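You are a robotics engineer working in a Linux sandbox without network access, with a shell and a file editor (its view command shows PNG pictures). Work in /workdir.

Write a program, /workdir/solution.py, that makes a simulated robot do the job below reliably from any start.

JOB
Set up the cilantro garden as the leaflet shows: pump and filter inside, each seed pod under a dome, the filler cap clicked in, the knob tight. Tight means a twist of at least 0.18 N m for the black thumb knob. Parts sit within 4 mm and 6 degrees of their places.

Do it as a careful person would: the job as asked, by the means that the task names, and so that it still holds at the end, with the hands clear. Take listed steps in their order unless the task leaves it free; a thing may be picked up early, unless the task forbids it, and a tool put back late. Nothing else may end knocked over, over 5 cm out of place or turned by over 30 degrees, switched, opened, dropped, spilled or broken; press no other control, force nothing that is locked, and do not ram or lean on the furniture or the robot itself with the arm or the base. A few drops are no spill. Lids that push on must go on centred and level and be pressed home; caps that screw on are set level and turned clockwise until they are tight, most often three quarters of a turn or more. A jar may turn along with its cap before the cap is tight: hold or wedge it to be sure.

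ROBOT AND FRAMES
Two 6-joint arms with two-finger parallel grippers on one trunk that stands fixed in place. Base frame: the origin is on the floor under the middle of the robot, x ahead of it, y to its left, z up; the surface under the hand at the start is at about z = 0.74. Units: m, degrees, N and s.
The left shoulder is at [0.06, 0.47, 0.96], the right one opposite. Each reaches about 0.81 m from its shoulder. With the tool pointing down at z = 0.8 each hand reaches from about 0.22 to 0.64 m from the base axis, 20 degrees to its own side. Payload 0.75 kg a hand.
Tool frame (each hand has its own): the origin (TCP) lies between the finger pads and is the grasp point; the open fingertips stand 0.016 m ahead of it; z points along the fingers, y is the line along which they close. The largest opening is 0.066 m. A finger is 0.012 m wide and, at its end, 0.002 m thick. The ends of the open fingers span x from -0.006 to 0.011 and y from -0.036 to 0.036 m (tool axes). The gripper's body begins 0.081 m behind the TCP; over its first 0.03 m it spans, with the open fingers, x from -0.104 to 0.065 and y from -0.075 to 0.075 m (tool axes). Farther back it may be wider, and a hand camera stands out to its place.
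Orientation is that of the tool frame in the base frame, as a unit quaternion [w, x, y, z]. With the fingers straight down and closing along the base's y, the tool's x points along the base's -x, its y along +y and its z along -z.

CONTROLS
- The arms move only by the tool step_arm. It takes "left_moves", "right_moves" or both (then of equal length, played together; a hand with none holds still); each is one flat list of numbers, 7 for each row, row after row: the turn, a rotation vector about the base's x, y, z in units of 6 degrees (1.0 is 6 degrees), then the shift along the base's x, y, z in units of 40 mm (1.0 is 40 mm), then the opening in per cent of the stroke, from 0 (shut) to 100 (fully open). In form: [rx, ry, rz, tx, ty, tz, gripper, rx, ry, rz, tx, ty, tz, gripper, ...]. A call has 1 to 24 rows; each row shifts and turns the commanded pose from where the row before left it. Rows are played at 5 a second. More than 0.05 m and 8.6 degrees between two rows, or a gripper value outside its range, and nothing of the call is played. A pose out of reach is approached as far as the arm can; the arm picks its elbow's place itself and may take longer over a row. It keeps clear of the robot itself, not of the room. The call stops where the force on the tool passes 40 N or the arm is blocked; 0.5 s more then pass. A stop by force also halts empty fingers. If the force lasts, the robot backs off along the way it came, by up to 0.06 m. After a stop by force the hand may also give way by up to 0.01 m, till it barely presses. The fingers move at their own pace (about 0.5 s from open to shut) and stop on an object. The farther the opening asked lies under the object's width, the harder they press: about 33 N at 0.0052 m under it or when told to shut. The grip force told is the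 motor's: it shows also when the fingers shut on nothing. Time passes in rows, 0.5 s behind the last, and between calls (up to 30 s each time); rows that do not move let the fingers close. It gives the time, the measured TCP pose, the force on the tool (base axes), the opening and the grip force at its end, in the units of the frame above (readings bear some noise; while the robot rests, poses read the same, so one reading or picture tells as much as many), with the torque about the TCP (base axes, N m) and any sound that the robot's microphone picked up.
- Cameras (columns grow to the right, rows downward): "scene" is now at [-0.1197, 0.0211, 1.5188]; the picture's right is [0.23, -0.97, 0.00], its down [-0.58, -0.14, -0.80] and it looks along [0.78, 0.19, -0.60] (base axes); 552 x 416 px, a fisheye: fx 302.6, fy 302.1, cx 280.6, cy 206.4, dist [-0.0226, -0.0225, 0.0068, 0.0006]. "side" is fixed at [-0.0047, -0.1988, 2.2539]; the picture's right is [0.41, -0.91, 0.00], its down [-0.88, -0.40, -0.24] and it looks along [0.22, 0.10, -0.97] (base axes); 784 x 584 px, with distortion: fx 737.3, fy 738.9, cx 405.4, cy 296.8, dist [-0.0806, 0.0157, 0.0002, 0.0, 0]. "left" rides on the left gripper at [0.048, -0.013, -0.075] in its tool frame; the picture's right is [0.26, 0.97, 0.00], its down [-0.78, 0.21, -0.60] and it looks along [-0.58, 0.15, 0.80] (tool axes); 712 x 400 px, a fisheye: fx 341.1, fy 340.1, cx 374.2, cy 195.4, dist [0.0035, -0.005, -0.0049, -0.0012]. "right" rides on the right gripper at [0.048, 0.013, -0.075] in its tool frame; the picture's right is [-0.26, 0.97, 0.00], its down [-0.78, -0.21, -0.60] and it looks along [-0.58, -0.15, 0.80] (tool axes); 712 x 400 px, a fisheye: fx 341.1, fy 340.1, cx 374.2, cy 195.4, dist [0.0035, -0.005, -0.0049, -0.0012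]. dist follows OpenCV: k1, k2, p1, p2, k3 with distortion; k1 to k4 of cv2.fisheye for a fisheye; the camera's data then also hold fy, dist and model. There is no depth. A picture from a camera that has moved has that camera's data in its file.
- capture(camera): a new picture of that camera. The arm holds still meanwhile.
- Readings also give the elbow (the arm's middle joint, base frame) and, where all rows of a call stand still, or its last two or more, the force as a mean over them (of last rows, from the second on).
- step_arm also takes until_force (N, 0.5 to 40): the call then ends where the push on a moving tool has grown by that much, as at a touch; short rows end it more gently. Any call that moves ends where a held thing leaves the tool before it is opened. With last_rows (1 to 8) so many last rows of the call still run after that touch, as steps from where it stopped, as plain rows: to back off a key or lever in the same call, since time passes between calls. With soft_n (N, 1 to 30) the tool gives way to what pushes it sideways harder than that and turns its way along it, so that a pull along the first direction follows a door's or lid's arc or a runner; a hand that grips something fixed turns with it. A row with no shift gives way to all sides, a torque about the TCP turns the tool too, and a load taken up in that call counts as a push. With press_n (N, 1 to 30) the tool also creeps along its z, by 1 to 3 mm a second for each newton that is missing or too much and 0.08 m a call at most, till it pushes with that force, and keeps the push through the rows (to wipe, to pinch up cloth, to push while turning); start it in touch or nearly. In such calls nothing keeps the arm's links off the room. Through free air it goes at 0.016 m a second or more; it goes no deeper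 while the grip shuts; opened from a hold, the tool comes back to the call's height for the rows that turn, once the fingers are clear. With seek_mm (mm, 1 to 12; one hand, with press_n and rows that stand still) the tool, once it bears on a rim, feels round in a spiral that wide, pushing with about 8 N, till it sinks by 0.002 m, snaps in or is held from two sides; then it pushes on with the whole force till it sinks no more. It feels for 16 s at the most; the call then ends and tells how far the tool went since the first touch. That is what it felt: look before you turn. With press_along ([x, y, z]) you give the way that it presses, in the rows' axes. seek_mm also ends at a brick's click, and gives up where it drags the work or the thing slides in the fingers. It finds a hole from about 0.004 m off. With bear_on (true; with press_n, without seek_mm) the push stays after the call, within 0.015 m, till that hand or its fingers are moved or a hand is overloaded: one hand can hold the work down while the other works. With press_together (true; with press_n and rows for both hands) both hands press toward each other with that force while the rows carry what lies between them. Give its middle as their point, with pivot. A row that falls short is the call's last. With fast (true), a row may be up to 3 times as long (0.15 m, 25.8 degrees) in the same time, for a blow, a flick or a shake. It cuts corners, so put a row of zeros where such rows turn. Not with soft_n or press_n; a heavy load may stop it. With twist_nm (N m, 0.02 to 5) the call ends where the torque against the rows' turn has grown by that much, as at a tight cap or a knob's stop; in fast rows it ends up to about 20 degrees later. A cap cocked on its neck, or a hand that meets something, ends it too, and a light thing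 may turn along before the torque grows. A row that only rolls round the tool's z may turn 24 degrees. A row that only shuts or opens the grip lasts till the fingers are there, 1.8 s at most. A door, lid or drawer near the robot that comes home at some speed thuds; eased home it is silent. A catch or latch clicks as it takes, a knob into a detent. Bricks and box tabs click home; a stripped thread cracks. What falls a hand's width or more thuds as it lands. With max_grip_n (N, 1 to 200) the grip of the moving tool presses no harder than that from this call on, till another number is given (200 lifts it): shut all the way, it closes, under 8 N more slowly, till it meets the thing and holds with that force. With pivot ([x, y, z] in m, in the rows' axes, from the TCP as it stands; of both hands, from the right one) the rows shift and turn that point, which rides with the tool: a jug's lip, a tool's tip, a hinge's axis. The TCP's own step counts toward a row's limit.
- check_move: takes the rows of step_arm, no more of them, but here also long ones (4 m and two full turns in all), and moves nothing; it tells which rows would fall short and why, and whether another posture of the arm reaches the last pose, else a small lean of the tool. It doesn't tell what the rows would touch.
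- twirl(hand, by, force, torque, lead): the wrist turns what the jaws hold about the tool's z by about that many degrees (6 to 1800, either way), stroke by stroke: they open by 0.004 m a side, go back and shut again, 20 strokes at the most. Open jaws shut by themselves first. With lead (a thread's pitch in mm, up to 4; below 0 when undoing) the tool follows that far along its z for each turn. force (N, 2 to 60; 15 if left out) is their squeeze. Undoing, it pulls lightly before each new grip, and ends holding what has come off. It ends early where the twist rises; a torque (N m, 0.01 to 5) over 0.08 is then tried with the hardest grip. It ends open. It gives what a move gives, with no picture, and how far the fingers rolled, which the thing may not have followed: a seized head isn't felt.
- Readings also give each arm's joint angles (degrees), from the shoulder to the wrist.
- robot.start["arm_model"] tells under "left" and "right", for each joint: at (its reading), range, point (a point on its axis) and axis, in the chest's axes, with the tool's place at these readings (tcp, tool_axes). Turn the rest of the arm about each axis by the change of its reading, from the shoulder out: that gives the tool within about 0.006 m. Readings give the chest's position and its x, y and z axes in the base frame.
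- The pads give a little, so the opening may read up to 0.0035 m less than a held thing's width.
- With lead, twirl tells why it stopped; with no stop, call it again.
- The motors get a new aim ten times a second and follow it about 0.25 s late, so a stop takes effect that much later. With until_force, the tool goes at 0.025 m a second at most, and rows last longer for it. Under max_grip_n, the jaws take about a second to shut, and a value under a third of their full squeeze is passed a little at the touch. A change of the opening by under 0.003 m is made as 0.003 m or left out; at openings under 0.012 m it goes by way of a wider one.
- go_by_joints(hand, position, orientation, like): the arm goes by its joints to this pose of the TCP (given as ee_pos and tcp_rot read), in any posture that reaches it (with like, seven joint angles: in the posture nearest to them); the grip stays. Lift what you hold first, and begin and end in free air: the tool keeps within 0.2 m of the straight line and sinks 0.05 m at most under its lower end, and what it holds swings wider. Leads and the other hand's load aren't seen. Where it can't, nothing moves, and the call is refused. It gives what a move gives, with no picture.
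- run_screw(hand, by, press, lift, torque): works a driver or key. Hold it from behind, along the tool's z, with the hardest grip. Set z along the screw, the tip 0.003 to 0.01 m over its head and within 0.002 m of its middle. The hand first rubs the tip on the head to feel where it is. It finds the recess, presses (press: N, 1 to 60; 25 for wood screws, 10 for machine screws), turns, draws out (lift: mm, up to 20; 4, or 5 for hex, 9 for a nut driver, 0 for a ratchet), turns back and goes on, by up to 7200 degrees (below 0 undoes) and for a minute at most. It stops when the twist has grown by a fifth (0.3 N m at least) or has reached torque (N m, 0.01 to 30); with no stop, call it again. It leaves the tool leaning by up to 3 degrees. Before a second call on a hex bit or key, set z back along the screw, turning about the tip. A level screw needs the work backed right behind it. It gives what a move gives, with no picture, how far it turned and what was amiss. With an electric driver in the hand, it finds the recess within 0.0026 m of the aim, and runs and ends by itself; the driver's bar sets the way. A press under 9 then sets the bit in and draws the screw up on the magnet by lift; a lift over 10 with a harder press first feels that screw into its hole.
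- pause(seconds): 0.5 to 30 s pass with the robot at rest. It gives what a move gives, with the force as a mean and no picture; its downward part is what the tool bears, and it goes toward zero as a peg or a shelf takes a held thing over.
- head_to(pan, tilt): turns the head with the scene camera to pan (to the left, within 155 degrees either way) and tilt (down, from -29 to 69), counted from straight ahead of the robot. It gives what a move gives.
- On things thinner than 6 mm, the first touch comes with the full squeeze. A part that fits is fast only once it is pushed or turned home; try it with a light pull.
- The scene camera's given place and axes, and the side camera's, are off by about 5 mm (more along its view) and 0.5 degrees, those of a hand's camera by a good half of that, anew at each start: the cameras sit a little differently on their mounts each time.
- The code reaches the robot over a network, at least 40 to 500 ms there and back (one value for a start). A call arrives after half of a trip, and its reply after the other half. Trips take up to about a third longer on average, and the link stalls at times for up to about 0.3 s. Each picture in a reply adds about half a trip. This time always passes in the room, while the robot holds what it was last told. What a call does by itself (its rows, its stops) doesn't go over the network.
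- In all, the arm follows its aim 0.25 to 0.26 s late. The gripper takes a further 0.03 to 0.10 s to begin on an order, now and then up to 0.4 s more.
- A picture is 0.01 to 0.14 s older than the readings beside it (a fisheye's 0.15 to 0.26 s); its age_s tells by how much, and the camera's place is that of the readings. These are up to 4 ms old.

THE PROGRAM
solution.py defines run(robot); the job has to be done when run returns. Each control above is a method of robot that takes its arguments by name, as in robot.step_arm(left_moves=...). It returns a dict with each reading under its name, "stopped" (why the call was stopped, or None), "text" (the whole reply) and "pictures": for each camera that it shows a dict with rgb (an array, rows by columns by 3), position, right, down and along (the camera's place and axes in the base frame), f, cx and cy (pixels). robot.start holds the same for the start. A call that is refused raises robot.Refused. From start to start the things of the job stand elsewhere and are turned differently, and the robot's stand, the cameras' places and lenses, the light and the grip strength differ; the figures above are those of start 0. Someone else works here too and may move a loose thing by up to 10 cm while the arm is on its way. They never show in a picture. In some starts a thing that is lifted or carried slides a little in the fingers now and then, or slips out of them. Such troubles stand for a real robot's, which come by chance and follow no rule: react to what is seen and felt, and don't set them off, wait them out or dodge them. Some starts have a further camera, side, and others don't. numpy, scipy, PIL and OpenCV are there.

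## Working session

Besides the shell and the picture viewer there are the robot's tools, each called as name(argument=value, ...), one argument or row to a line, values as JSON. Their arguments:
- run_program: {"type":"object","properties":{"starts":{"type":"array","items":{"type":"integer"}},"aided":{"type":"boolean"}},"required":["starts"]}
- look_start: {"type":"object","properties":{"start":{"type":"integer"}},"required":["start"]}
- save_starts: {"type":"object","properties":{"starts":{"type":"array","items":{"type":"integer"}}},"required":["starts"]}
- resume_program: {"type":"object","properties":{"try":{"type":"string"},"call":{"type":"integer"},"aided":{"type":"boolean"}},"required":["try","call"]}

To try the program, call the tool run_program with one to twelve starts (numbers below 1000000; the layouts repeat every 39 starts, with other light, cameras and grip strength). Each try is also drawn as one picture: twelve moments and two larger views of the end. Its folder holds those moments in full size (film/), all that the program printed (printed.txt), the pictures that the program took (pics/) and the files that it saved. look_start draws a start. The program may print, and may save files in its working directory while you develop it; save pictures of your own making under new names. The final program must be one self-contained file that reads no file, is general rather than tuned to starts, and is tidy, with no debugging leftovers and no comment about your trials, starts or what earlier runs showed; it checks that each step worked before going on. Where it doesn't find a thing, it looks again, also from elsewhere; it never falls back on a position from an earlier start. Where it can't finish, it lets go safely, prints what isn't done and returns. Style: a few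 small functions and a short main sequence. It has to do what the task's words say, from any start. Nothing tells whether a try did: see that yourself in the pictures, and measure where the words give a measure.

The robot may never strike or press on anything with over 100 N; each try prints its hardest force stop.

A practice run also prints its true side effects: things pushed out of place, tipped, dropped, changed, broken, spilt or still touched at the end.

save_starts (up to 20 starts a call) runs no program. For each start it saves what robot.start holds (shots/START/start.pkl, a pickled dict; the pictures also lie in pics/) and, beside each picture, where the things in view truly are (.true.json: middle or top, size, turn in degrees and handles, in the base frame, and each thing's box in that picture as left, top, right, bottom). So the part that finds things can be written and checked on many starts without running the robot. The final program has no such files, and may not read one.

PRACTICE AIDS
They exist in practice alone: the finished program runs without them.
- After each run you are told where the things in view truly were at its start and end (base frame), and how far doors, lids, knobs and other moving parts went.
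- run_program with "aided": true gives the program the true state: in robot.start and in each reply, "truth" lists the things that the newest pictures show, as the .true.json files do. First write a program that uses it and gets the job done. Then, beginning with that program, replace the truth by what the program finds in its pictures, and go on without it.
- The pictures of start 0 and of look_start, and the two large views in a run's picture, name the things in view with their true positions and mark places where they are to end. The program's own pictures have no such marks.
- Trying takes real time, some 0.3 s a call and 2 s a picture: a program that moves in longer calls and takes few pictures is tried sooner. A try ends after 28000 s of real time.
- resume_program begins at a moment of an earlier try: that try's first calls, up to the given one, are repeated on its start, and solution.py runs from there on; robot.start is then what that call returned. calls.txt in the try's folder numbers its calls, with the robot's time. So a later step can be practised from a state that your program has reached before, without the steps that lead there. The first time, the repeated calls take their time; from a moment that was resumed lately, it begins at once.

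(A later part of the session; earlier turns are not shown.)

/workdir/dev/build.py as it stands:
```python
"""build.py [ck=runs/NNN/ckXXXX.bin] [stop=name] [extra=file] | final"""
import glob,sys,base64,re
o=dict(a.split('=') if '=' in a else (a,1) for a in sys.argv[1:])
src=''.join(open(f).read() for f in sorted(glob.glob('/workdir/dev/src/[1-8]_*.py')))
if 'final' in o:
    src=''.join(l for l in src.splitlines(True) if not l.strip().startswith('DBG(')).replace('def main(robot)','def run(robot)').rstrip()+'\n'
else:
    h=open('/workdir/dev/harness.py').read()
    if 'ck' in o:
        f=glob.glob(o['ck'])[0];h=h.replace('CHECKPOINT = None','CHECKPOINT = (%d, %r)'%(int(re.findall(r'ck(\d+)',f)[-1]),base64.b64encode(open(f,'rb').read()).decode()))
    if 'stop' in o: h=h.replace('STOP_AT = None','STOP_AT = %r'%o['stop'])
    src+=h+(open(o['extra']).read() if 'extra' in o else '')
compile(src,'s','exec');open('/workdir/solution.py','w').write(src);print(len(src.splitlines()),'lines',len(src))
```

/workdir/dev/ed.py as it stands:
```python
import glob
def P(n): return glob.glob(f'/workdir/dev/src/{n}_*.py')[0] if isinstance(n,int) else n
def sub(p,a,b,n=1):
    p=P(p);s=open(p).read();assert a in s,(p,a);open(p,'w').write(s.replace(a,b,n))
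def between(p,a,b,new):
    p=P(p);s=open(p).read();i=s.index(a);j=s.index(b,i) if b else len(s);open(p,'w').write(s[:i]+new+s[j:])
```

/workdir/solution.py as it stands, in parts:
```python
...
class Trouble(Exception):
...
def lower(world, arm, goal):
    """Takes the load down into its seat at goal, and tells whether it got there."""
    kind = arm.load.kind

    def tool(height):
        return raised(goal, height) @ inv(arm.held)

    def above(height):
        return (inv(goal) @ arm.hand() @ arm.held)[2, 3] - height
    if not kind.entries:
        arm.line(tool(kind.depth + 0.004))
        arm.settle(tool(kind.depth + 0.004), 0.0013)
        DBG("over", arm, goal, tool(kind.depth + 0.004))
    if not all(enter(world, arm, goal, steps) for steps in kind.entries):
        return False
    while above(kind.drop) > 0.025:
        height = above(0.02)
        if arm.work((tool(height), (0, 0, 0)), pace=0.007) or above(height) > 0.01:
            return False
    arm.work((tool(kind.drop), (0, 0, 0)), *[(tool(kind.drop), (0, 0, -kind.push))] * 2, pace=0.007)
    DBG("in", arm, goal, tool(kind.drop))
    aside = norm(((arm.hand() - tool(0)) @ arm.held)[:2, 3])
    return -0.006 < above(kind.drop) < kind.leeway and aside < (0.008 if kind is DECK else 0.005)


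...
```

```bash
cd /workdir/dev; . ~/.env; python - <<'E'
from ed import *
sub(6,"return -0.006 < above(kind.drop) <","return -0.006 - kind.drop / 7 < above(kind.drop) <")
E
python build.py final; grep -c DBG ../solution.py; awk 'length>130' ../solution.py; cp -r src ../tmp/src_044; cp ../solution.py ../tmp/solution_044.py; OMP_NUM_THREADS=1 timeout 100 python fake.py 25 | tail -c 300
```

```text
1839 lines 94226
0
    for spot in itertools.islice(free_spots(world, arm, thing, rest, near, taken), 60 if thing.kind.is_long or rest[2, 3] > 0.06 else 32):
25 deR3 ASIDE filter l ASIDE basket r ASIDE pump l PULL PULL puL1 fiL3 deL3 baR5 baR2 baR3 baR2 poR4 poR2 poR3 poR2 doR3 doR1 doR2 doR1 gaL5 caL2 poL9 laL5 [rise 0.24 bow 0.12 clear 0.007 beyond 9] knob! ASIDE knob l knL2 => OK 25 calls 435 cpu 38
```

run_program(
  starts=[78,83,88,93,98,103,106,107,113,115],
)

```text
start 78: the program ran to its end; ended at 1440 s after 790 calls; force stops 0; side effects: none; picture: runs/044_start78/film.png
truly, at the start (base frame, m): garden tank middle [0.57, 0.008, 0.78], turned 179.0 degrees; water pump middle [0.346, 0.507, 0.762], turned 147.0 degrees; blue filter middle [0.366, 0.145, 0.759], turned -172.0 degrees; green deck middle [0.276, 0.041, 0.755], turned -87.0 degrees; net basket middle [0.563, -0.118, 0.762], turned -110.0 degrees; cilantro seed pod middle [0.37, -0.42, 0.764], turned 2.0 degrees; clear dome middle [0.416, -0.107, 0.759], turned 64.0 degrees; net basket middle [0.603, -0.268, 0.762], turned -125.0 degrees; cilantro seed pod middle [0.584, -0.423, 0.764], turned -41.0 degrees; clear dome middle [0.408, -0.254, 0.759], turned -40.0 degrees; net basket middle [0.479, -0.395, 0.762], turned -3.0 degrees; cilantro seed pod middle [0.473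, -0.329, 0.764], turned -31.0 degrees; clear dome middle [0.26, -0.253, 0.759], turned 86.0 degrees; net basket middle [0.524, -0.191, 0.762], turned -57.0 degrees; cilantro seed pod middle [0.486, -0.127, 0.764], turned -118.0 degrees; clear dome middle [0.324, -0.158, 0.759], turned -176.0 degrees
truly, at the end (base frame, m): garden tank middle [0.307, 0.032, 0.78], turned -93.0 degrees; water pump middle [0.292, 0.045, 0.774], turned 87.0 degrees; blue filter middle [0.29, 0.009, 0.771], turned 87.0 degrees; green deck middle [0.307, 0.032, 0.821], turned -93.0 degrees; net basket middle [0.317, 0.092, 0.802], turned -88.0 degrees; cilantro seed pod middle [0.307, -0.084, 0.808], turned 37.0 degrees; clear dome middle [0.31, -0.03, 0.833], turned 97.0 degrees; net basket middle [0.311, -0.029, 0.802], turned -81.0 degrees; cilantro seed pod middle [0.321, 0.149, 0.808], turned -37.0 degrees; clear dome middle [0.307, -0.084, 0.833], turned -10.0 degrees; net basket middle [0.308, -0.084, 0.802], turned 30.0 degrees; cilantro seed pod middle [0.311, -0.029, 0.808], turned 13.0 degrees; clear dome middle [0.321, 0.149, 0.833], turned 17.0 degrees; net basket middle [0.321, 0.148, 0.802], turned 49.0 degrees; cilantro seed pod middle [0.318, 0.092, 0.808], turned -90.0 degrees; clear dome middle [0.317, 0.092, 0.833], turned 134.0 degrees
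Trouble: the knob is not tight yet
The garden is set up.

start 83: the program ran to its end; ended at 1424 s after 704 calls; force stops 0; side effects: none; picture: runs/044_start83/film.png
truly, at the start (base frame, m): garden tank middle [0.584, 0.098, 0.78], turned -142.0 degrees; water pump middle [0.64, 0.347, 0.762], turned 179.0 degrees; blue filter middle [0.369, 0.315, 0.759], turned 12.0 degrees; green deck middle [0.33, 0.055, 0.755], turned -83.0 degrees; net basket middle [0.379, -0.206, 0.762], turned -128.0 degrees; cilantro seed pod middle [0.431, -0.108, 0.764], turned -177.0 degrees; clear dome middle [0.586, -0.207, 0.759], turned -127.0 degrees; net basket middle [0.327, -0.37, 0.762], turned -59.0 degrees; cilantro seed pod middle [0.362, -0.131, 0.764], turned -37.0 degrees; clear dome middle [0.242, -0.28, 0.759], turned -17.0 degrees; net basket middle [0.426, -0.28, 0.762], turned -145.0 degrees; cilantro seed pod middle [0.594, -0.078, 0.764], turned -92.0 degrees; clear dome middle [0.598, -0.364, 0.759], turned 139.0 degrees; net basket middle [0.505, -0.268, 0.762], turned -20.0 degrees; cilantro seed pod middle [0.503, -0.172, 0.764], turned 136.0 degrees; clear dome middle [0.267, -0.146, 0.759], turned 158.0 degrees
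truly, at the end (base frame, m): garden tank middle [0.306, 0.038, 0.78], turned -94.0 degrees; water pump middle [0.291, 0.052, 0.774], turned 86.0 degrees; blue filter middle [0.289, 0.016, 0.771], turned -94.0 degrees; green deck middle [0.305, 0.039, 0.821], turned -94.0 degrees; net basket middle [0.305, -0.077, 0.802], turned -117.0 degrees; cilantro seed pod middle [0.305, -0.078, 0.808], turned -178.0 degrees; clear dome middle [0.316, 0.098, 0.833], turned -79.0 degrees; net basket middle [0.317, 0.098, 0.802], turned -174.0 degrees; cilantro seed pod middle [0.307, -0.022, 0.808], turned -44.0 degrees; clear dome middle [0.307, -0.023, 0.833], turned -67.0 degrees; net basket middle [0.322, 0.155, 0.802], turned 99.0 degrees; cilantro seed pod middle [0.316, 0.099, 0.808], turned -72.0 degrees; clear dome middle [0.321, 0.156, 0.833], turned -106.0 degrees; net basket middle [0.308, -0.022, 0.802], turned 13.0 degrees; cilantro seed pod middle [0.322, 0.155, 0.808], turned 105.0 degrees; clear dome middle [0.304, -0.078, 0.833], turned 153.0 degrees
Trouble: the fingers missed the dome
The garden is set up.

start 88: the program ran to its end; ended at 1410 s after 769 calls; force stops 0; side effects: none; picture: runs/044_start88/film.png
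truly, at the start (base frame, m): garden tank middle [0.535, 0.086, 0.78], turned -8.0 degrees; water pump middle [0.588, 0.311, 0.762], turned -64.0 degrees; blue filter middle [0.394, 0.536, 0.759], turned 116.0 degrees; green deck middle [0.288, 0.034, 0.755], turned -89.0 degrees; net basket middle [0.596, -0.187, 0.762], turned 116.0 degrees; cilantro seed pod middle [0.522, -0.114, 0.764], turned -66.0 degrees; clear dome middle [0.334, -0.161, 0.759], turned -115.0 degrees; net basket middle [0.256, -0.176, 0.762], turned -175.0 degrees; cilantro seed pod middle [0.517, -0.046, 0.764], turned -128.0 degrees; clear dome middle [0.633, -0.085, 0.759], turned -96.0 degrees; net basket middle [0.604, -0.361, 0.762], turned -123.0 degrees; cilantro seed pod middle [0.53, -0.199, 0.764], turned -121.0 degrees; clear dome middle [0.278, -0.434, 0.759], turned -176.0 degrees; net basket middle [0.416, -0.105, 0.762], turned -170.0 degrees; cilantro seed pod middle [0.571, -0.448, 0.764], turned 153.0 degrees; clear dome middle [0.381, -0.297, 0.759], turned -112.0 degrees
truly, at the end (base frame, m): garden tank middle [0.307, 0.03, 0.78], turned 88.0 degrees; water pump middle [0.321, 0.018, 0.774], turned -92.0 degrees; blue filter middle [0.322, 0.054, 0.771], turned -92.0 degrees; green deck middle [0.307, 0.03, 0.821], turned 88.0 degrees; net basket middle [0.296, -0.031, 0.802], turned 129.0 degrees; cilantro seed pod middle [0.301, 0.089, 0.808], turned -46.0 degrees; clear dome middle [0.294, -0.087, 0.833], turned -101.0 degrees; net basket middle [0.295, -0.086, 0.802], turned 176.0 degrees; cilantro seed pod middle [0.296, -0.031, 0.808], turned -132.0 degrees; clear dome middle [0.295, -0.031, 0.833], turned -22.0 degrees; net basket middle [0.3, 0.089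, 0.802], turned -78.0 degrees; cilantro seed pod middle [0.295, -0.086, 0.808], turned -97.0 degrees; clear dome middle [0.3, 0.089, 0.833], turned 103.0 degrees; net basket middle [0.302, 0.145, 0.802], turned -174.0 degrees; cilantro seed pod middle [0.303, 0.145, 0.808], turned -78.0 degrees; clear dome middle [0.302, 0.145, 0.833], turned -131.0 degrees
The garden is set up.

start 93: the program ran to its end; ended at 1265 s after 682 calls; force stops 0; side effects: none; picture: runs/044_start93/film.png
truly, at the start (base frame, m): garden tank middle [0.477, 0.08, 0.78], turned -90.0 degrees; water pump middle [0.314, 0.369, 0.762], turned -32.0 degrees; blue filter middle [0.39, 0.565, 0.759], turned -172.0 degrees; green deck middle [0.296, 0.064, 0.755], turned -102.0 degrees; net basket middle [0.641, 0.159, 0.762], turned -123.0 degrees; cilantro seed pod middle [0.543, -0.18, 0.764], turned -5.0 degrees; clear dome middle [0.361, -0.166, 0.759], turned 138.0 degrees; net basket middle [0.504, -0.421, 0.762], turned -85.0 degrees; cilantro seed pod middle [0.476, -0.141, 0.764], turned -168.0 degrees; clear dome middle [0.602, -0.056, 0.759], turned 7.0 degrees; net basket middle [0.615, -0.413, 0.762], turned -37.0 degrees; cilantro seed pod middle [0.616, -0.18, 0.764], turned 128.0 degrees; clear dome middle [0.356, -0.315, 0.759], turned -100.0 degrees; net basket middle [0.242, -0.328, 0.762], turned -134.0 degrees; cilantro seed pod middle [0.469, -0.301, 0.764], turned -9.0 degrees; clear dome middle [0.276, -0.14, 0.759], turned 130.0 degrees
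truly, at the end (base frame, m): garden tank middle [0.308, 0.039, 0.78], turned -87.0 degrees; water pump middle [0.292, 0.051, 0.774], turned -87.0 degrees; blue filter middle [0.294, 0.015, 0.771], turned 93.0 degrees; green deck middle [0.308, 0.04, 0.821], turned -87.0 degrees; net basket middle [0.308, 0.156, 0.802], turned 169.0 degrees; cilantro seed pod middle [0.32, -0.021, 0.808], turned 23.0 degrees; clear dome middle [0.322, -0.077, 0.833], turned 142.0 degrees; net basket middle [0.322, -0.076, 0.802], turned -41.0 degrees; cilantro seed pod middle [0.307, 0.156, 0.808], turned 155.0 degrees; clear dome middle [0.311, 0.098, 0.833], turned 34.0 degrees; net basket middle [0.312, 0.099, 0.802], turned 18.0 degrees; cilantro seed pod middle [0.312, 0.099, 0.808], turned 148.0 degrees; clear dome middle [0.307, 0.157, 0.833], turned -140.0 degrees; net basket middle [0.32, -0.02, 0.802], turned -106.0 degrees; cilantro seed pod middle [0.322, -0.076, 0.808], turned 21.0 degrees; clear dome middle [0.32, -0.02, 0.833], turned 171.0 degrees
The garden is set up.

start 98: the program ran to its end; ended at 1537 s after 774 calls; force stops 0; side effects: none; picture: runs/044_start98/film.png
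truly, at the start (base frame, m): garden tank middle [0.492, -0.006, 0.78], turned -178.0 degrees; water pump middle [0.326, 0.437, 0.762], turned 161.0 degrees; blue filter middle [0.282, 0.183, 0.759], turned -136.0 degrees; green deck middle [0.238, -0.077, 0.755], turned -85.0 degrees; net basket middle [0.458, -0.387, 0.762], turned 90.0 degrees; cilantro seed pod middle [0.27, -0.301, 0.764], turned 120.0 degrees; clear dome middle [0.479, -0.165, 0.759], turned 7.0 degrees; net basket middle [0.369, -0.163, 0.762], turned 8.0 degrees; cilantro seed pod middle [0.371, -0.4, 0.764], turned -42.0 degrees; clear dome middle [0.582, -0.388, 0.759], turned -69.0 degrees; net basket middle [0.315, -0.506, 0.762], turned -148.0 degrees; cilantro seed pod middle [0.504, -0.248, 0.764], turned -156.0 degrees; clear dome middle [0.235, -0.398, 0.759], turned 154.0 degrees; net basket middle [0.571, -0.305, 0.762], turned -53.0 degrees; cilantro seed pod middle [0.393, -0.543, 0.764], turned 10.0 degrees; clear dome middle [0.352, -0.305, 0.759], turned -134.0 degrees
truly, at the end (base frame, m): garden tank middle [0.295, 0.041, 0.78], turned 88.0 degrees; water pump middle [0.31, 0.028, 0.774], turned 88.0 degrees; blue filter middle [0.311, 0.065, 0.771], turned 88.0 degrees; green deck middle [0.295, 0.041, 0.821], turned 88.0 degrees; net basket middle [0.282, -0.074, 0.802], turned 121.0 degrees; cilantro seed pod middle [0.284, -0.018, 0.808], turned 85.0 degrees; clear dome middle [0.289, 0.101, 0.833], turned 53.0 degrees; net basket middle [0.292, 0.158, 0.802], turned -28.0 degrees; cilantro seed pod middle [0.292, 0.158, 0.808], turned -51.0 degrees; clear dome middle [0.292, 0.158, 0.833], turned 33.0 degrees; net basket middle [0.284, -0.018, 0.802], turned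 -92.0 degrees; cilantro seed pod middle [0.282, -0.074, 0.808], turned -149.0 degrees; clear dome middle [0.284, -0.019, 0.833], turned 124.0 degrees; net basket middle [0.289, 0.102, 0.802], turned 7.0 degrees; cilantro seed pod middle [0.289, 0.102, 0.808], turned -167.0 degrees; clear dome middle [0.283, -0.073, 0.833], turned -105.0 degrees
Trouble: the pod is not where it was
Trouble: the lamp had to be drawn nearer
The garden is set up.

start 103: the program ran to its end; ended at 1260 s after 741 calls; force stops 0; side effects: none; picture: runs/044_start103/film.png
truly, at the start (base frame, m): garden tank middle [0.603, -0.047, 0.78], turned 175.0 degrees; water pump middle [0.322, 0.178, 0.762], turned 111.0 degrees; blue filter middle [0.461, 0.069, 0.759], turned 70.0 degrees; green deck middle [0.294, -0.068, 0.755], turned -93.0 degrees; net basket middle [0.537, -0.289, 0.762], turned 81.0 degrees; cilantro seed pod middle [0.553, -0.23, 0.764], turned -32.0 degrees; clear dome middle [0.313, -0.56, 0.759], turned 82.0 degrees; net basket middle [0.443, -0.307, 0.762], turned 156.0 degrees; cilantro seed pod middle [0.563, -0.598, 0.764], turned -146.0 degrees; clear dome middle [0.586, -0.412, 0.759], turned -8.0 degrees; net basket middle [0.608, -0.51, 0.762], turned -53.0 degrees; cilantro seed pod middle [0.24, -0.401, 0.764], turned 71.0 degrees; clear dome middle [0.488, -0.468, 0.759], turned 162.0 degrees; net basket middle [0.656, -0.173, 0.762], turned -172.0 degrees; cilantro seed pod middle [0.319, -0.27, 0.764], turned -137.0 degrees; clear dome middle [0.388, -0.498, 0.759], turned 177.0 degrees
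truly, at the end (base frame, m): garden tank middle [0.31, 0.027, 0.78], turned 92.0 degrees; water pump middle [0.325, 0.015, 0.774], turned 92.0 degrees; blue filter middle [0.324, 0.051, 0.771], turned -89.0 degrees; green deck middle [0.309, 0.027, 0.821], turned 92.0 degrees; net basket middle [0.297, 0.142, 0.802], turned -167.0 degrees; cilantro seed pod middle [0.297, 0.142, 0.808], turned -22.0 degrees; clear dome middle [0.303, -0.034, 0.833], turned 156.0 degrees; net basket middle [0.305, -0.09, 0.802], turned 179.0 degrees; cilantro seed pod middle [0.305, -0.091, 0.808], turned -74.0 degrees; clear dome middle [0.305, -0.091, 0.833], turned 38.0 degrees; net basket middle [0.299, 0.086, 0.802], turned 42.0 degrees; cilantro seed pod middle [0.303, -0.034, 0.808], turned 105.0 degrees; clear dome middle [0.297, 0.142, 0.833], turned 179.0 degrees; net basket middle [0.303, -0.034, 0.802], turned -71.0 degrees; cilantro seed pod middle [0.299, 0.086, 0.808], turned 158.0 degrees; clear dome middle [0.3, 0.087, 0.833], turned 134.0 degrees
The garden is set up.

start 106: the program ran to its end; ended at 1686 s after 819 calls; force stops 0; side effects: none; picture: runs/044_start106/film.png
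truly, at the start (base frame, m): garden tank middle [0.56, 0.022, 0.78], turned 156.0 degrees; water pump middle [0.313, 0.182, 0.762], turned 1.0 degrees; blue filter middle [0.587, 0.301, 0.759], turned 92.0 degrees; green deck middle [0.286, -0.02, 0.755], turned -83.0 degrees; net basket middle [0.578, -0.178, 0.762], turned 155.0 degrees; cilantro seed pod middle [0.512, -0.247, 0.764], turned 123.0 degrees; clear dome middle [0.245, -0.448, 0.759], turned -173.0 degrees; net basket middle [0.486, -0.147, 0.762], turned -100.0 degrees; cilantro seed pod middle [0.336, -0.383, 0.764], turned -158.0 degrees; clear dome middle [0.393, -0.495, 0.759], turned -60.0 degrees; net basket middle [0.598, -0.479, 0.762], turned -67.0 degrees; cilantro seed pod middle [0.445, -0.347, 0.764], turned -22.0 degrees; clear dome middle [0.498, -0.526, 0.759], turned -78.0 degrees; net basket middle [0.417, -0.215, 0.762], turned -176.0 degrees; cilantro seed pod middle [0.544, -0.353, 0.764], turned 117.0 degrees; clear dome middle [0.348, -0.301, 0.759], turned -43.0 degrees
truly, at the end (base frame, m): garden tank middle [0.307, 0.031, 0.78], turned -93.0 degrees; blue filter middle [0.291, 0.007, 0.771], turned -93.0 degrees; green deck middle [0.306, 0.031, 0.821], turned -93.0 degrees; net basket middle [0.318, 0.09, 0.802], turned -174.0 degrees; cilantro seed pod middle [0.31, -0.03, 0.808], turned 155.0 degrees; clear dome middle [0.317, 0.09, 0.833], turned 106.0 degrees; net basket middle [0.32, 0.147, 0.802], turned -112.0 degrees; cilantro seed pod middle [0.317, 0.09, 0.808], turned 157.0 degrees; clear dome middle [0.32, 0.148, 0.833], turned 101.0 degrees; net basket middle [0.311, -0.029, 0.802], turned -24.0 degrees; cilantro seed pod middle [0.32, 0.148,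 0.808], turned -38.0 degrees; clear dome middle [0.307, -0.086, 0.833], turned -7.0 degrees; net basket middle [0.308, -0.085, 0.802], turned -149.0 degrees; cilantro seed pod middle [0.308, -0.086, 0.808], turned 154.0 degrees; clear dome middle [0.31, -0.029, 0.833], turned -20.0 degrees; level stick middle [0.276, 0.121, 0.802], turned -1.0 degrees
Trouble: the knob is not tight yet
The garden is set up.

start 107: the program ran to its end; ended at 1209 s after 742 calls; force stops 0; side effects: none; picture: runs/044_start107/film.png
truly, at the start (base frame, m): garden tank middle [0.474, 0.016, 0.78], turned -92.0 degrees; water pump middle [0.351, 0.489, 0.762], turned 81.0 degrees; blue filter middle [0.589, 0.404, 0.759], turned 24.0 degrees; green deck middle [0.299, 0.023, 0.755], turned -92.0 degrees; net basket middle [0.542, -0.338, 0.762], turned -60.0 degrees; cilantro seed pod middle [0.415, -0.23, 0.764], turned 2.0 degrees; clear dome middle [0.395, -0.327, 0.759], turned 150.0 degrees; net basket middle [0.525, -0.51, 0.762], turned 113.0 degrees; cilantro seed pod middle [0.519, -0.442, 0.764], turned 5.0 degrees; clear dome middle [0.601, -0.179, 0.759], turned 8.0 degrees; net basket middle [0.626, -0.381, 0.762], turned -20.0 degrees; cilantro seed pod middle [0.538, -0.215, 0.764], turned 120.0 degrees; clear dome middle [0.282, -0.181, 0.759], turned 129.0 degrees; net basket middle [0.475, -0.223, 0.762], turned -25.0 degrees; cilantro seed pod middle [0.357, -0.191, 0.764], turned -25.0 degrees; clear dome middle [0.306, -0.386, 0.759], turned -173.0 degrees
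truly, at the end (base frame, m): garden tank middle [0.311, 0.034, 0.78], turned -89.0 degrees; water pump middle [0.295, 0.046, 0.774], turned 91.0 degrees; blue filter middle [0.297, 0.01, 0.771], turned -89.0 degrees; green deck middle [0.311, 0.035, 0.821], turned -89.0 degrees; net basket middle [0.321, -0.081, 0.802], turned -22.0 degrees; cilantro seed pod middle [0.321, -0.026, 0.808], turned 12.0 degrees; clear dome middle [0.321, -0.08, 0.833], turned -180.0 degrees; net basket middle [0.32, -0.025, 0.802], turned 160.0 degrees; cilantro seed pod middle [0.315, 0.151, 0.808], turned 15.0 degrees; clear dome middle [0.32, 0.095, 0.833], turned 39.0 degrees; net basket middle [0.319, 0.095, 0.802], turned 43.0 degrees; cilantro seed pod middle [0.319, 0.095, 0.808], turned 167.0 degrees; clear dome middle [0.316, 0.152, 0.833], turned 67.0 degrees; net basket middle [0.316, 0.151, 0.802], turned 43.0 degrees; cilantro seed pod middle [0.321, -0.081, 0.808], turned -17.0 degrees; clear dome middle [0.32, -0.026, 0.833], turned -130.0 degrees
Trouble: the pump slipped out of the fingers
The garden is set up.

start 113: the program ran to its end; ended at 1313 s after 797 calls; force stops 0; side effects: none; picture: runs/044_start113/film.png
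truly, at the start (base frame, m): garden tank middle [0.459, -0.033, 0.78], turned -98.0 degrees; water pump middle [0.301, 0.239, 0.762], turned -15.0 degrees; blue filter middle [0.52, 0.277, 0.759], turned 83.0 degrees; green deck middle [0.267, -0.028, 0.755], turned -90.0 degrees; net basket middle [0.496, -0.292, 0.762], turned -93.0 degrees; cilantro seed pod middle [0.474, -0.514, 0.764], turned 9.0 degrees; clear dome middle [0.448, -0.391, 0.759], turned 36.0 degrees; net basket middle [0.568, -0.372, 0.762], turned 153.0 degrees; cilantro seed pod middle [0.584, -0.111, 0.764], turned 36.0 degrees; clear dome middle [0.545, -0.499, 0.759], turned -85.0 degrees; net basket middle [0.613, -0.275, 0.762], turned 115.0 degrees; cilantro seed pod middle [0.626, -0.418, 0.764], turned 108.0 degrees; clear dome middle [0.337, -0.276, 0.759], turned 118.0 degrees; net basket middle [0.605, -0.204, 0.762], turned 120.0 degrees; cilantro seed pod middle [0.374, -0.489, 0.764], turned 129.0 degrees; clear dome middle [0.257, -0.429, 0.759], turned 147.0 degrees
truly, at the end (base frame, m): garden tank middle [0.319, 0.033, 0.78], turned -91.0 degrees; water pump middle [0.304, 0.045, 0.774], turned -91.0 degrees; blue filter middle [0.303, 0.009, 0.771], turned -91.0 degrees; green deck middle [0.319, 0.033, 0.821], turned -91.0 degrees; net basket middle [0.326, -0.083, 0.802], turned -62.0 degrees; cilantro seed pod middle [0.329, 0.149, 0.808], turned 179.0 degrees; clear dome middle [0.328, 0.149, 0.833], turned 31.0 degrees; net basket middle [0.329, 0.149, 0.802], turned -113.0 degrees; cilantro seed pod middle [0.327, 0.093, 0.808], turned 60.0 degrees; clear dome middle [0.325, -0.083, 0.833], turned -24.0 degrees; net basket middle [0.327, -0.027, 0.802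], turned 157.0 degrees; cilantro seed pod middle [0.326, -0.028, 0.808], turned 142.0 degrees; clear dome middle [0.326, -0.028, 0.833], turned 163.0 degrees; net basket middle [0.328, 0.093, 0.802], turned 147.0 degrees; cilantro seed pod middle [0.326, -0.084, 0.808], turned -173.0 degrees; clear dome middle [0.327, 0.093, 0.833], turned 63.0 degrees
Trouble: the pod is not where it was
Trouble: the lamp had to be drawn nearer
The garden is set up.

start 115: the program ran to its end; ended at 1411 s after 845 calls; force stops 1, the hardest at 40 N; side effects: none; picture: runs/044_start115/film.png
truly, at the start (base frame, m): garden tank middle [0.516, -0.072, 0.78], turned -93.0 degrees; water pump middle [0.701, 0.105, 0.762], turned -101.0 degrees; blue filter middle [0.469, 0.111, 0.759], turned 99.0 degrees; green deck middle [0.348, -0.043, 0.755], turned -104.0 degrees; net basket middle [0.58, -0.337, 0.762], turned 63.0 degrees; cilantro seed pod middle [0.333, -0.254, 0.764], turned 137.0 degrees; clear dome middle [0.701, -0.113, 0.759], turned -74.0 degrees; net basket middle [0.682, -0.206, 0.762], turned 32.0 degrees; cilantro seed pod middle [0.616, -0.242, 0.764], turned 155.0 degrees; clear dome middle [0.535, -0.425, 0.759], turned -171.0 degrees; net basket middle [0.422, -0.423, 0.762], turned -2.0 degrees; cilantro seed pod middle [0.399, -0.364, 0.764], turned -8.0 degrees; clear dome middle [0.426, -0.497, 0.759], turned -76.0 degrees; net basket middle [0.623, -0.432, 0.762], turned 33.0 degrees; cilantro seed pod middle [0.524, -0.562, 0.764], turned 143.0 degrees; clear dome middle [0.31, -0.371, 0.759], turned -27.0 degrees
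truly, at the end (base frame, m): garden tank middle [0.313, 0.035, 0.78], turned -94.0 degrees; water pump middle [0.299, 0.049, 0.774], turned 86.0 degrees; blue filter middle [0.296, 0.013, 0.771], turned -94.0 degrees; green deck middle [0.313, 0.035, 0.821], turned -94.0 degrees; net basket middle [0.329, 0.151, 0.802], turned -168.0 degrees; cilantro seed pod middle [0.329, 0.152, 0.808], turned 97.0 degrees; clear dome middle [0.324, 0.095, 0.833], turned -38.0 degrees; net basket middle [0.324, 0.095, 0.802], turned 86.0 degrees; cilantro seed pod middle [0.324, 0.095, 0.808], turned -155.0 degrees; clear dome middle [0.31, -0.08, 0.833], turned -112.0 degrees; net basket middle [0.311, -0.08, 0.802], turned 39.0 degrees; cilantro seed pod middle [0.311, -0.081, 0.808], turned 29.0 degrees; clear dome middle [0.329, 0.152, 0.833], turned -75.0 degrees; net basket middle [0.316, -0.025, 0.802], turned 80.0 degrees; cilantro seed pod middle [0.316, -0.025, 0.808], turned -161.0 degrees; clear dome middle [0.315, -0.026, 0.833], turned 10.0 degrees
Trouble: the lamp had to be drawn nearer
The garden is set up.
```

```bash
cd /workdir; ls runs | grep 044; ls runs/044_start78 runs/044_start78/film; cmp solution.py tmp/solution_044.py && echo same
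```

```text
044_start103
044_start106
044_start107
044_start113
044_start115
044_start78
044_start83
044_start88
044_start93
044_start98
runs/044_start78:
calls.txt
film
film.png
pics
printed.txt
solution.py

runs/044_start78/film:
00_0s.png
01_44s.png
02_109s.png
03_186s.png
04_257s.png
05_351s.png
06_486s.png
07_710s.png
08_835s.png
09_1027s.png
10_1206s.png
11_1440s.png
same
```

```bash
cd /workdir; . ~/.env; python - <<'E'
from PIL import Image, ImageDraw
import glob
ss=[78,83,88,93,98,103,106,107,113,115]
for s in ss:
    im=Image.open(f'runs/044_start{s}/film.png'); f=sorted(glob.glob(f'runs/044_start{s}/film/11_*'))[0]
    print(s, im.size, Image.open(f).size)
E
```

```text
78 (1280, 1000) (640, 400)
83 (1280, 1000) (640, 400)
88 (1280, 1000) (640, 400)
93 (1280, 1000) (640, 400)
98 (1280, 1000) (640, 400)
103 (1280, 1000) (640, 400)
106 (1280, 1000) (640, 400)
107 (1280, 1000) (640, 400)
113 (1280, 1000) (640, 400)
115 (1280, 1000) (640, 400)
```

View /workdir/runs/044_start106/film.png

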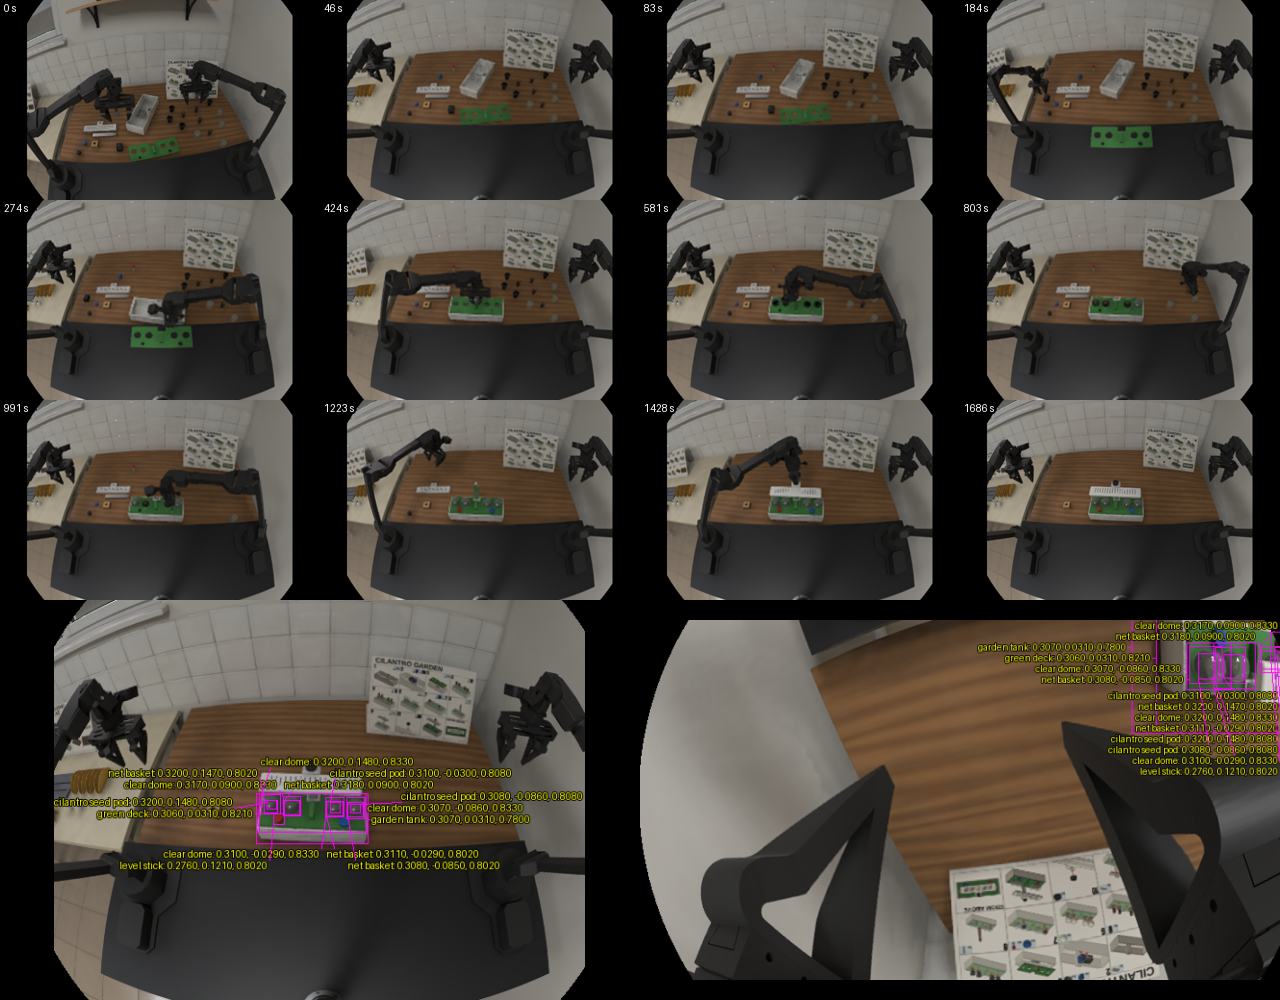

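```bash
cd /workdir; . ~/.env; python - <<'E'
from PIL import Image, ImageDraw
import glob, numpy as np
ss=[78,83,88,93,98,103,106,107,113,115]
W,H=480,360
sheet=Image.new('RGB',(W*4,H*3))
full=Image.new('RGB',(480*4,300*3))
for i,s in enumerate(ss):
    f=sorted(glob.glob(f'runs/044_start{s}/film/11_*'))[0]
    im=Image.open(f).convert('RGB'); a=np.asarray(im).astype(int)
    g=(a[...,1]>a[...,0]*1.3)&(a[...,1]>a[...,2]*1.3)&(a[...,1]>30)
    g[:140]=False
    ys,xs=np.nonzero(g); cx,cy=np.median(xs),np.median(ys)
    c=im.crop((int(cx-88),int(cy-80),int(cx+88),int(cy+52))).resize((W,H),Image.LANCZOS)
    c=Image.fromarray((255*(np.asarray(c)/255.)**0.7).astype('uint8'))
    ImageDraw.Draw(c).text((5,5),str(s),fill=(255,255,0))
    sheet.paste(c,((i%4)*W,(i//4)*H))
    d=im.resize((480,300),Image.LANCZOS); ImageDraw.Draw(d).text((5,5),str(s),fill=(255,255,0))
    full.paste(d,((i%4)*480,(i//4)*300))
sheet.save('tmp/end044.png'); full.save('tmp/end044_full.png')
E
ls runs/044_start106/pics | head -80; cat runs/044_start106/printed.txt | head -60
```

```text
000_left.json
000_left.png
000_right.json
000_right.png
000_scene.json
000_scene.png
000_side.json
000_side.png
005_scene.json
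005_scene.png
008_left.json
008_left.png
012_left.json
012_left.png
016_left.json
016_left.png
019_left.json
019_left.png
023_left.json
023_left.png
027_left.json
027_left.png
031_left.json
031_left.png
036_right.json
036_right.png
040_right.json
040_right.png
044_right.json
044_right.png
047_right.json
047_right.png
051_right.json
051_right.png
055_right.json
055_right.png
059_right.json
059_right.png
065_right.json
065_right.png
075_right.json
075_right.png
084_right.json
084_right.png
089_left.json
089_left.png
100_left.json
100_left.png
109_left.json
109_left.png
113_left.json
113_left.png
128_scene.json
128_scene.png
131_left.json
131_left.png
146_scene.json
146_scene.png
149_right.json
149_right.png
160_scene.json
160_scene.png
163_left.json
163_left.png
173_left.json
173_left.png
183_left.json
183_left.png
186_left.json
186_left.png
200_left.json
200_left.png
212_left.json
212_left.png
215_left.json
215_left.png
227_left.json
227_left.png
241_left.json
241_left.png
Trouble: the knob is not tight yet
The garden is set up.
```

View /workdir/tmp/end044.png

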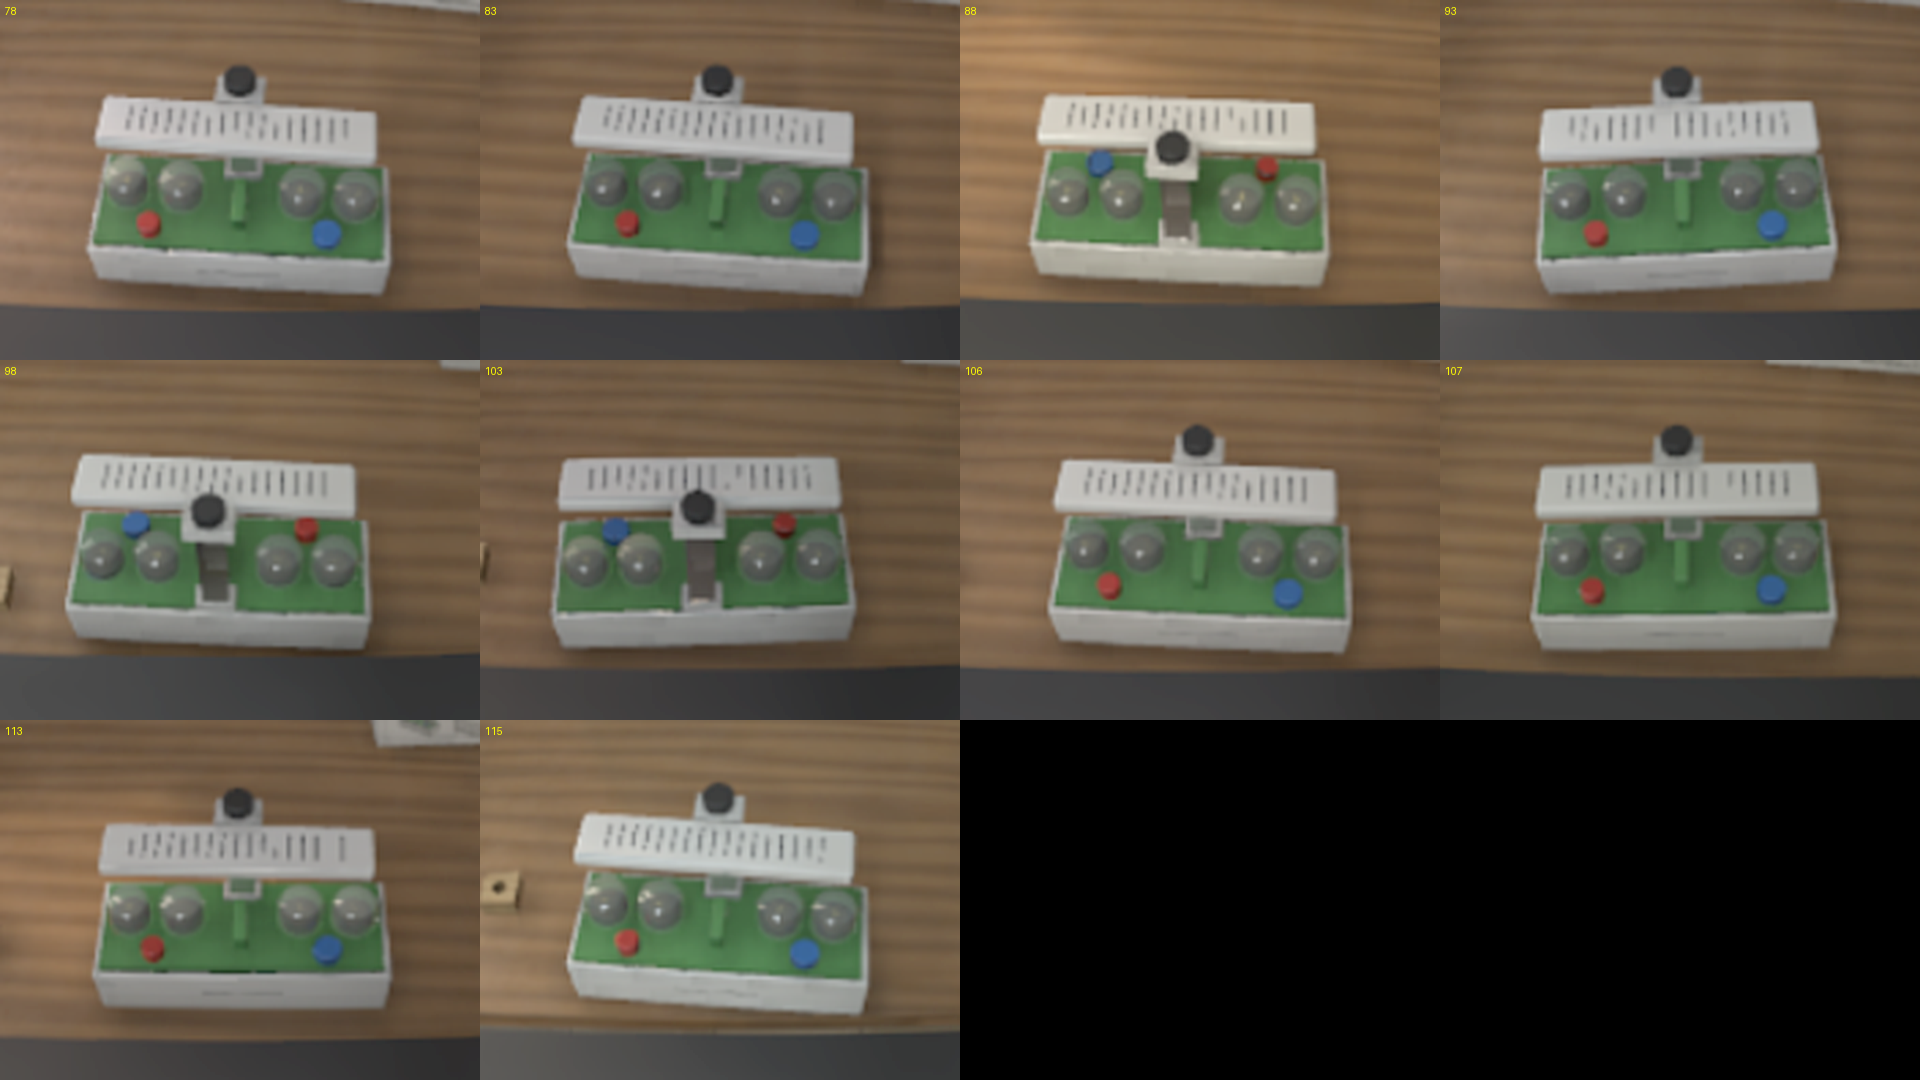

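View /workdir/tmp/end044_full.png

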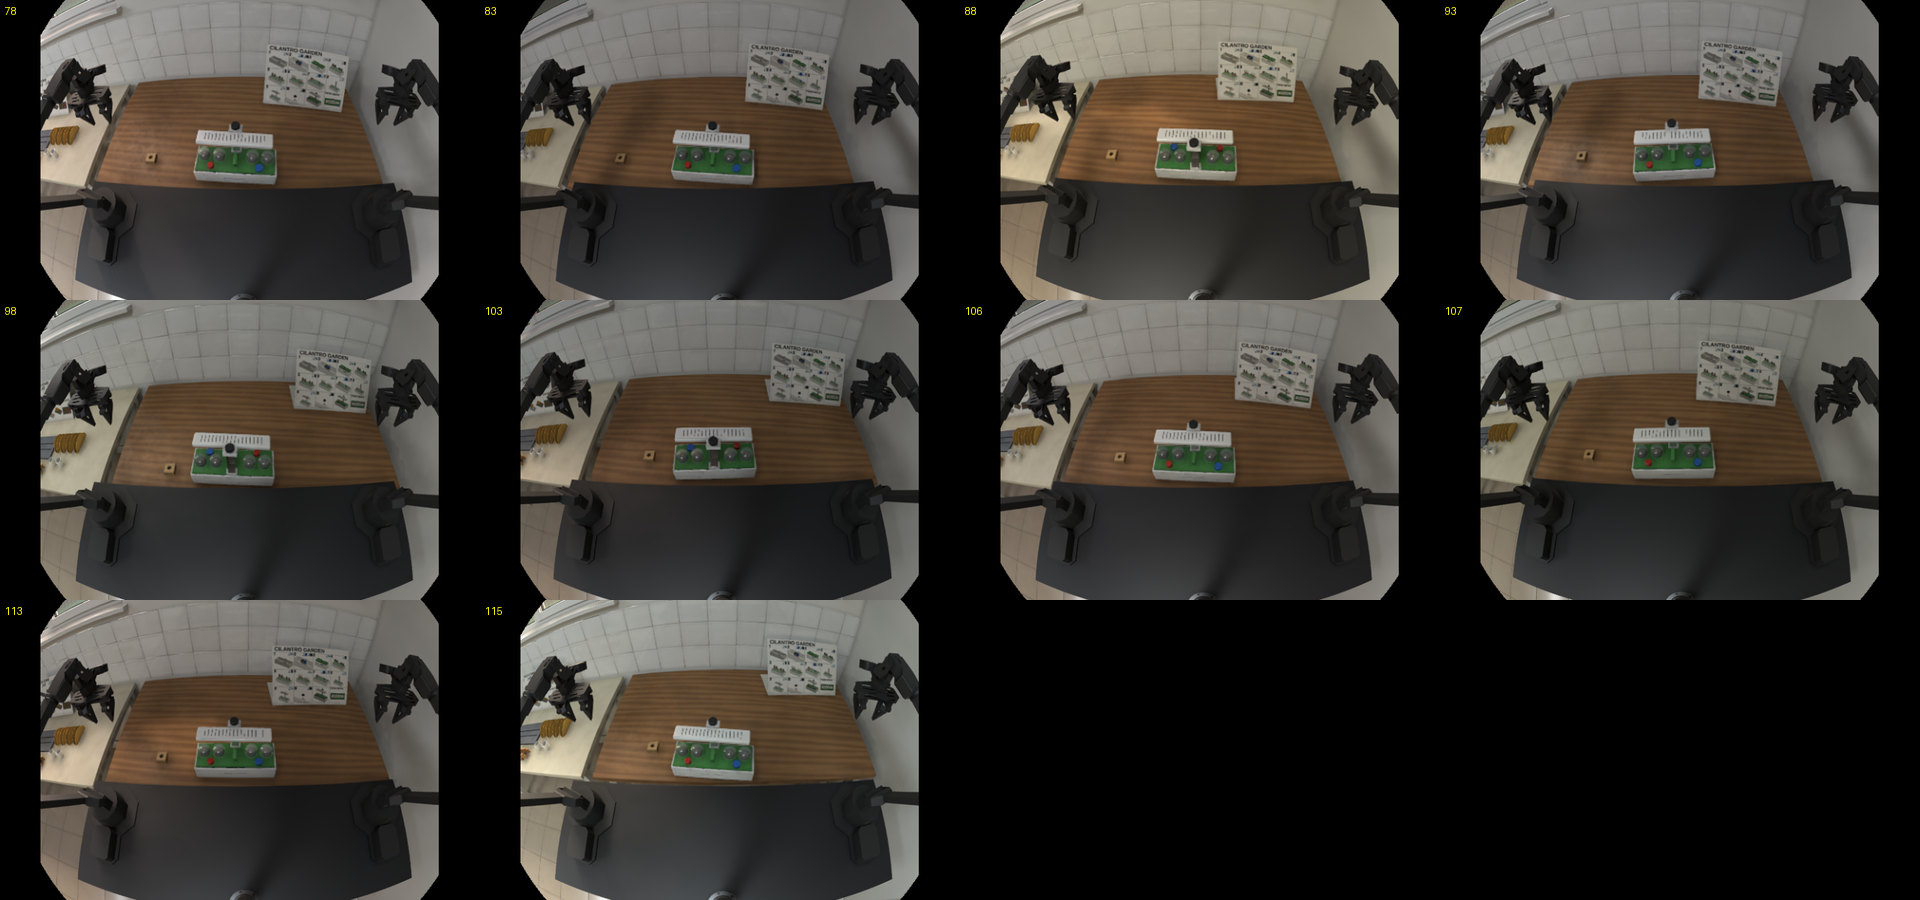

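```bash
cd /workdir; . ~/.env; sed -n '160,300p' runs/044_start106/calls.txt | cut -c1-170 | grep -n -i -E "capture|sound|click" | head -40; echo; tail -40 runs/044_start106/calls.txt | cut -c1-220; echo; grep -n -i -E "click|tight|torque" solution.py | head -40
```

```text
10:169 362.0 s capture
21:180 382.4 s capture
24:183 389.6 s capture
35:194 406.0 s capture
48:207 432.3 s capture
52:211 442.8 s capture
60:219 456.2 s capture
70:229 472.6 s capture
73:232 480.3 s capture
82:241 495.4 s capture
93:252 513.8 s capture
96:255 521.6 s capture
107:266 541.0 s capture
115:274 554.8 s capture
118:277 560.5 s capture
129:288 579.0 s capture
137:296 592.8 s capture
140:299 600.2 s capture

780 1615.8 s step_arm
781 1617.0 s step_arm
782 1618.2 s step_arm
783 1619.3 s step_arm
784 1620.6 s step_arm
785 1621.8 s step_arm
786 1623.0 s step_arm
787 1624.2 s step_arm
788 1625.3 s step_arm
789 1626.5 s step_arm
790 1627.8 s step_arm
791 1629.2 s step_arm
792 1630.6 s step_arm
793 1635.3 s step_arm
794 1636.7 s step_arm
795 1638.0 s step_arm
796 1640.2 s step_arm
797 1641.4 s step_arm
798 1646.5 s step_arm
799 1647.1 s capture
800 1657.5 s step_arm
801 1658.7 s go_by_joints
802 1660.0 s step_arm
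803 1661.5 s pause
804 1662.1 s capture
805 1664.2 s step_arm
806 1665.5 s step_arm
807 1667.3 s step_arm
808 1668.5 s step_arm
809 1669.7 s step_arm
810 1671.1 s step_arm
811 1672.3 s step_arm
812 1673.5 s step_arm
813 1674.7 s step_arm
814 1676.0 s step_arm
815 1677.2 s step_arm
816 1678.6 s step_arm
817 1681.0 s step_arm
818 1682.3 s step_arm
819 1686.1 s step_arm

537:        self.opening, self.parked, self.clicked = 100.0, True, False
553:        self.clicked |= "snap" in str(reply.get("heard"))
662:    def torque(self):
664:        return -np.array(self.reply[self.side + "_torque"]) @ self.hand()[:3, 2]
821:        self.plate, self.tight = Thing(PLATE, pose((0, 0, 0.78))), False
1473:def tighten(world):
1487:            most = max(most, arm.torque())
1488:    world.tight = most > TWIST + WRIST_FRICTION + 0.025
1495:    if not world.tight:
1496:        raise Trouble("the knob is not tight yet")
1548:    arm.clicked = False
1554:    if kind is CAP and not arm.clicked:
1805:                return tighten(world)
1838:    left = [kind.name for kind, _ in jobs(world)] + ["tightening the knob"] * (not world.tight)
```

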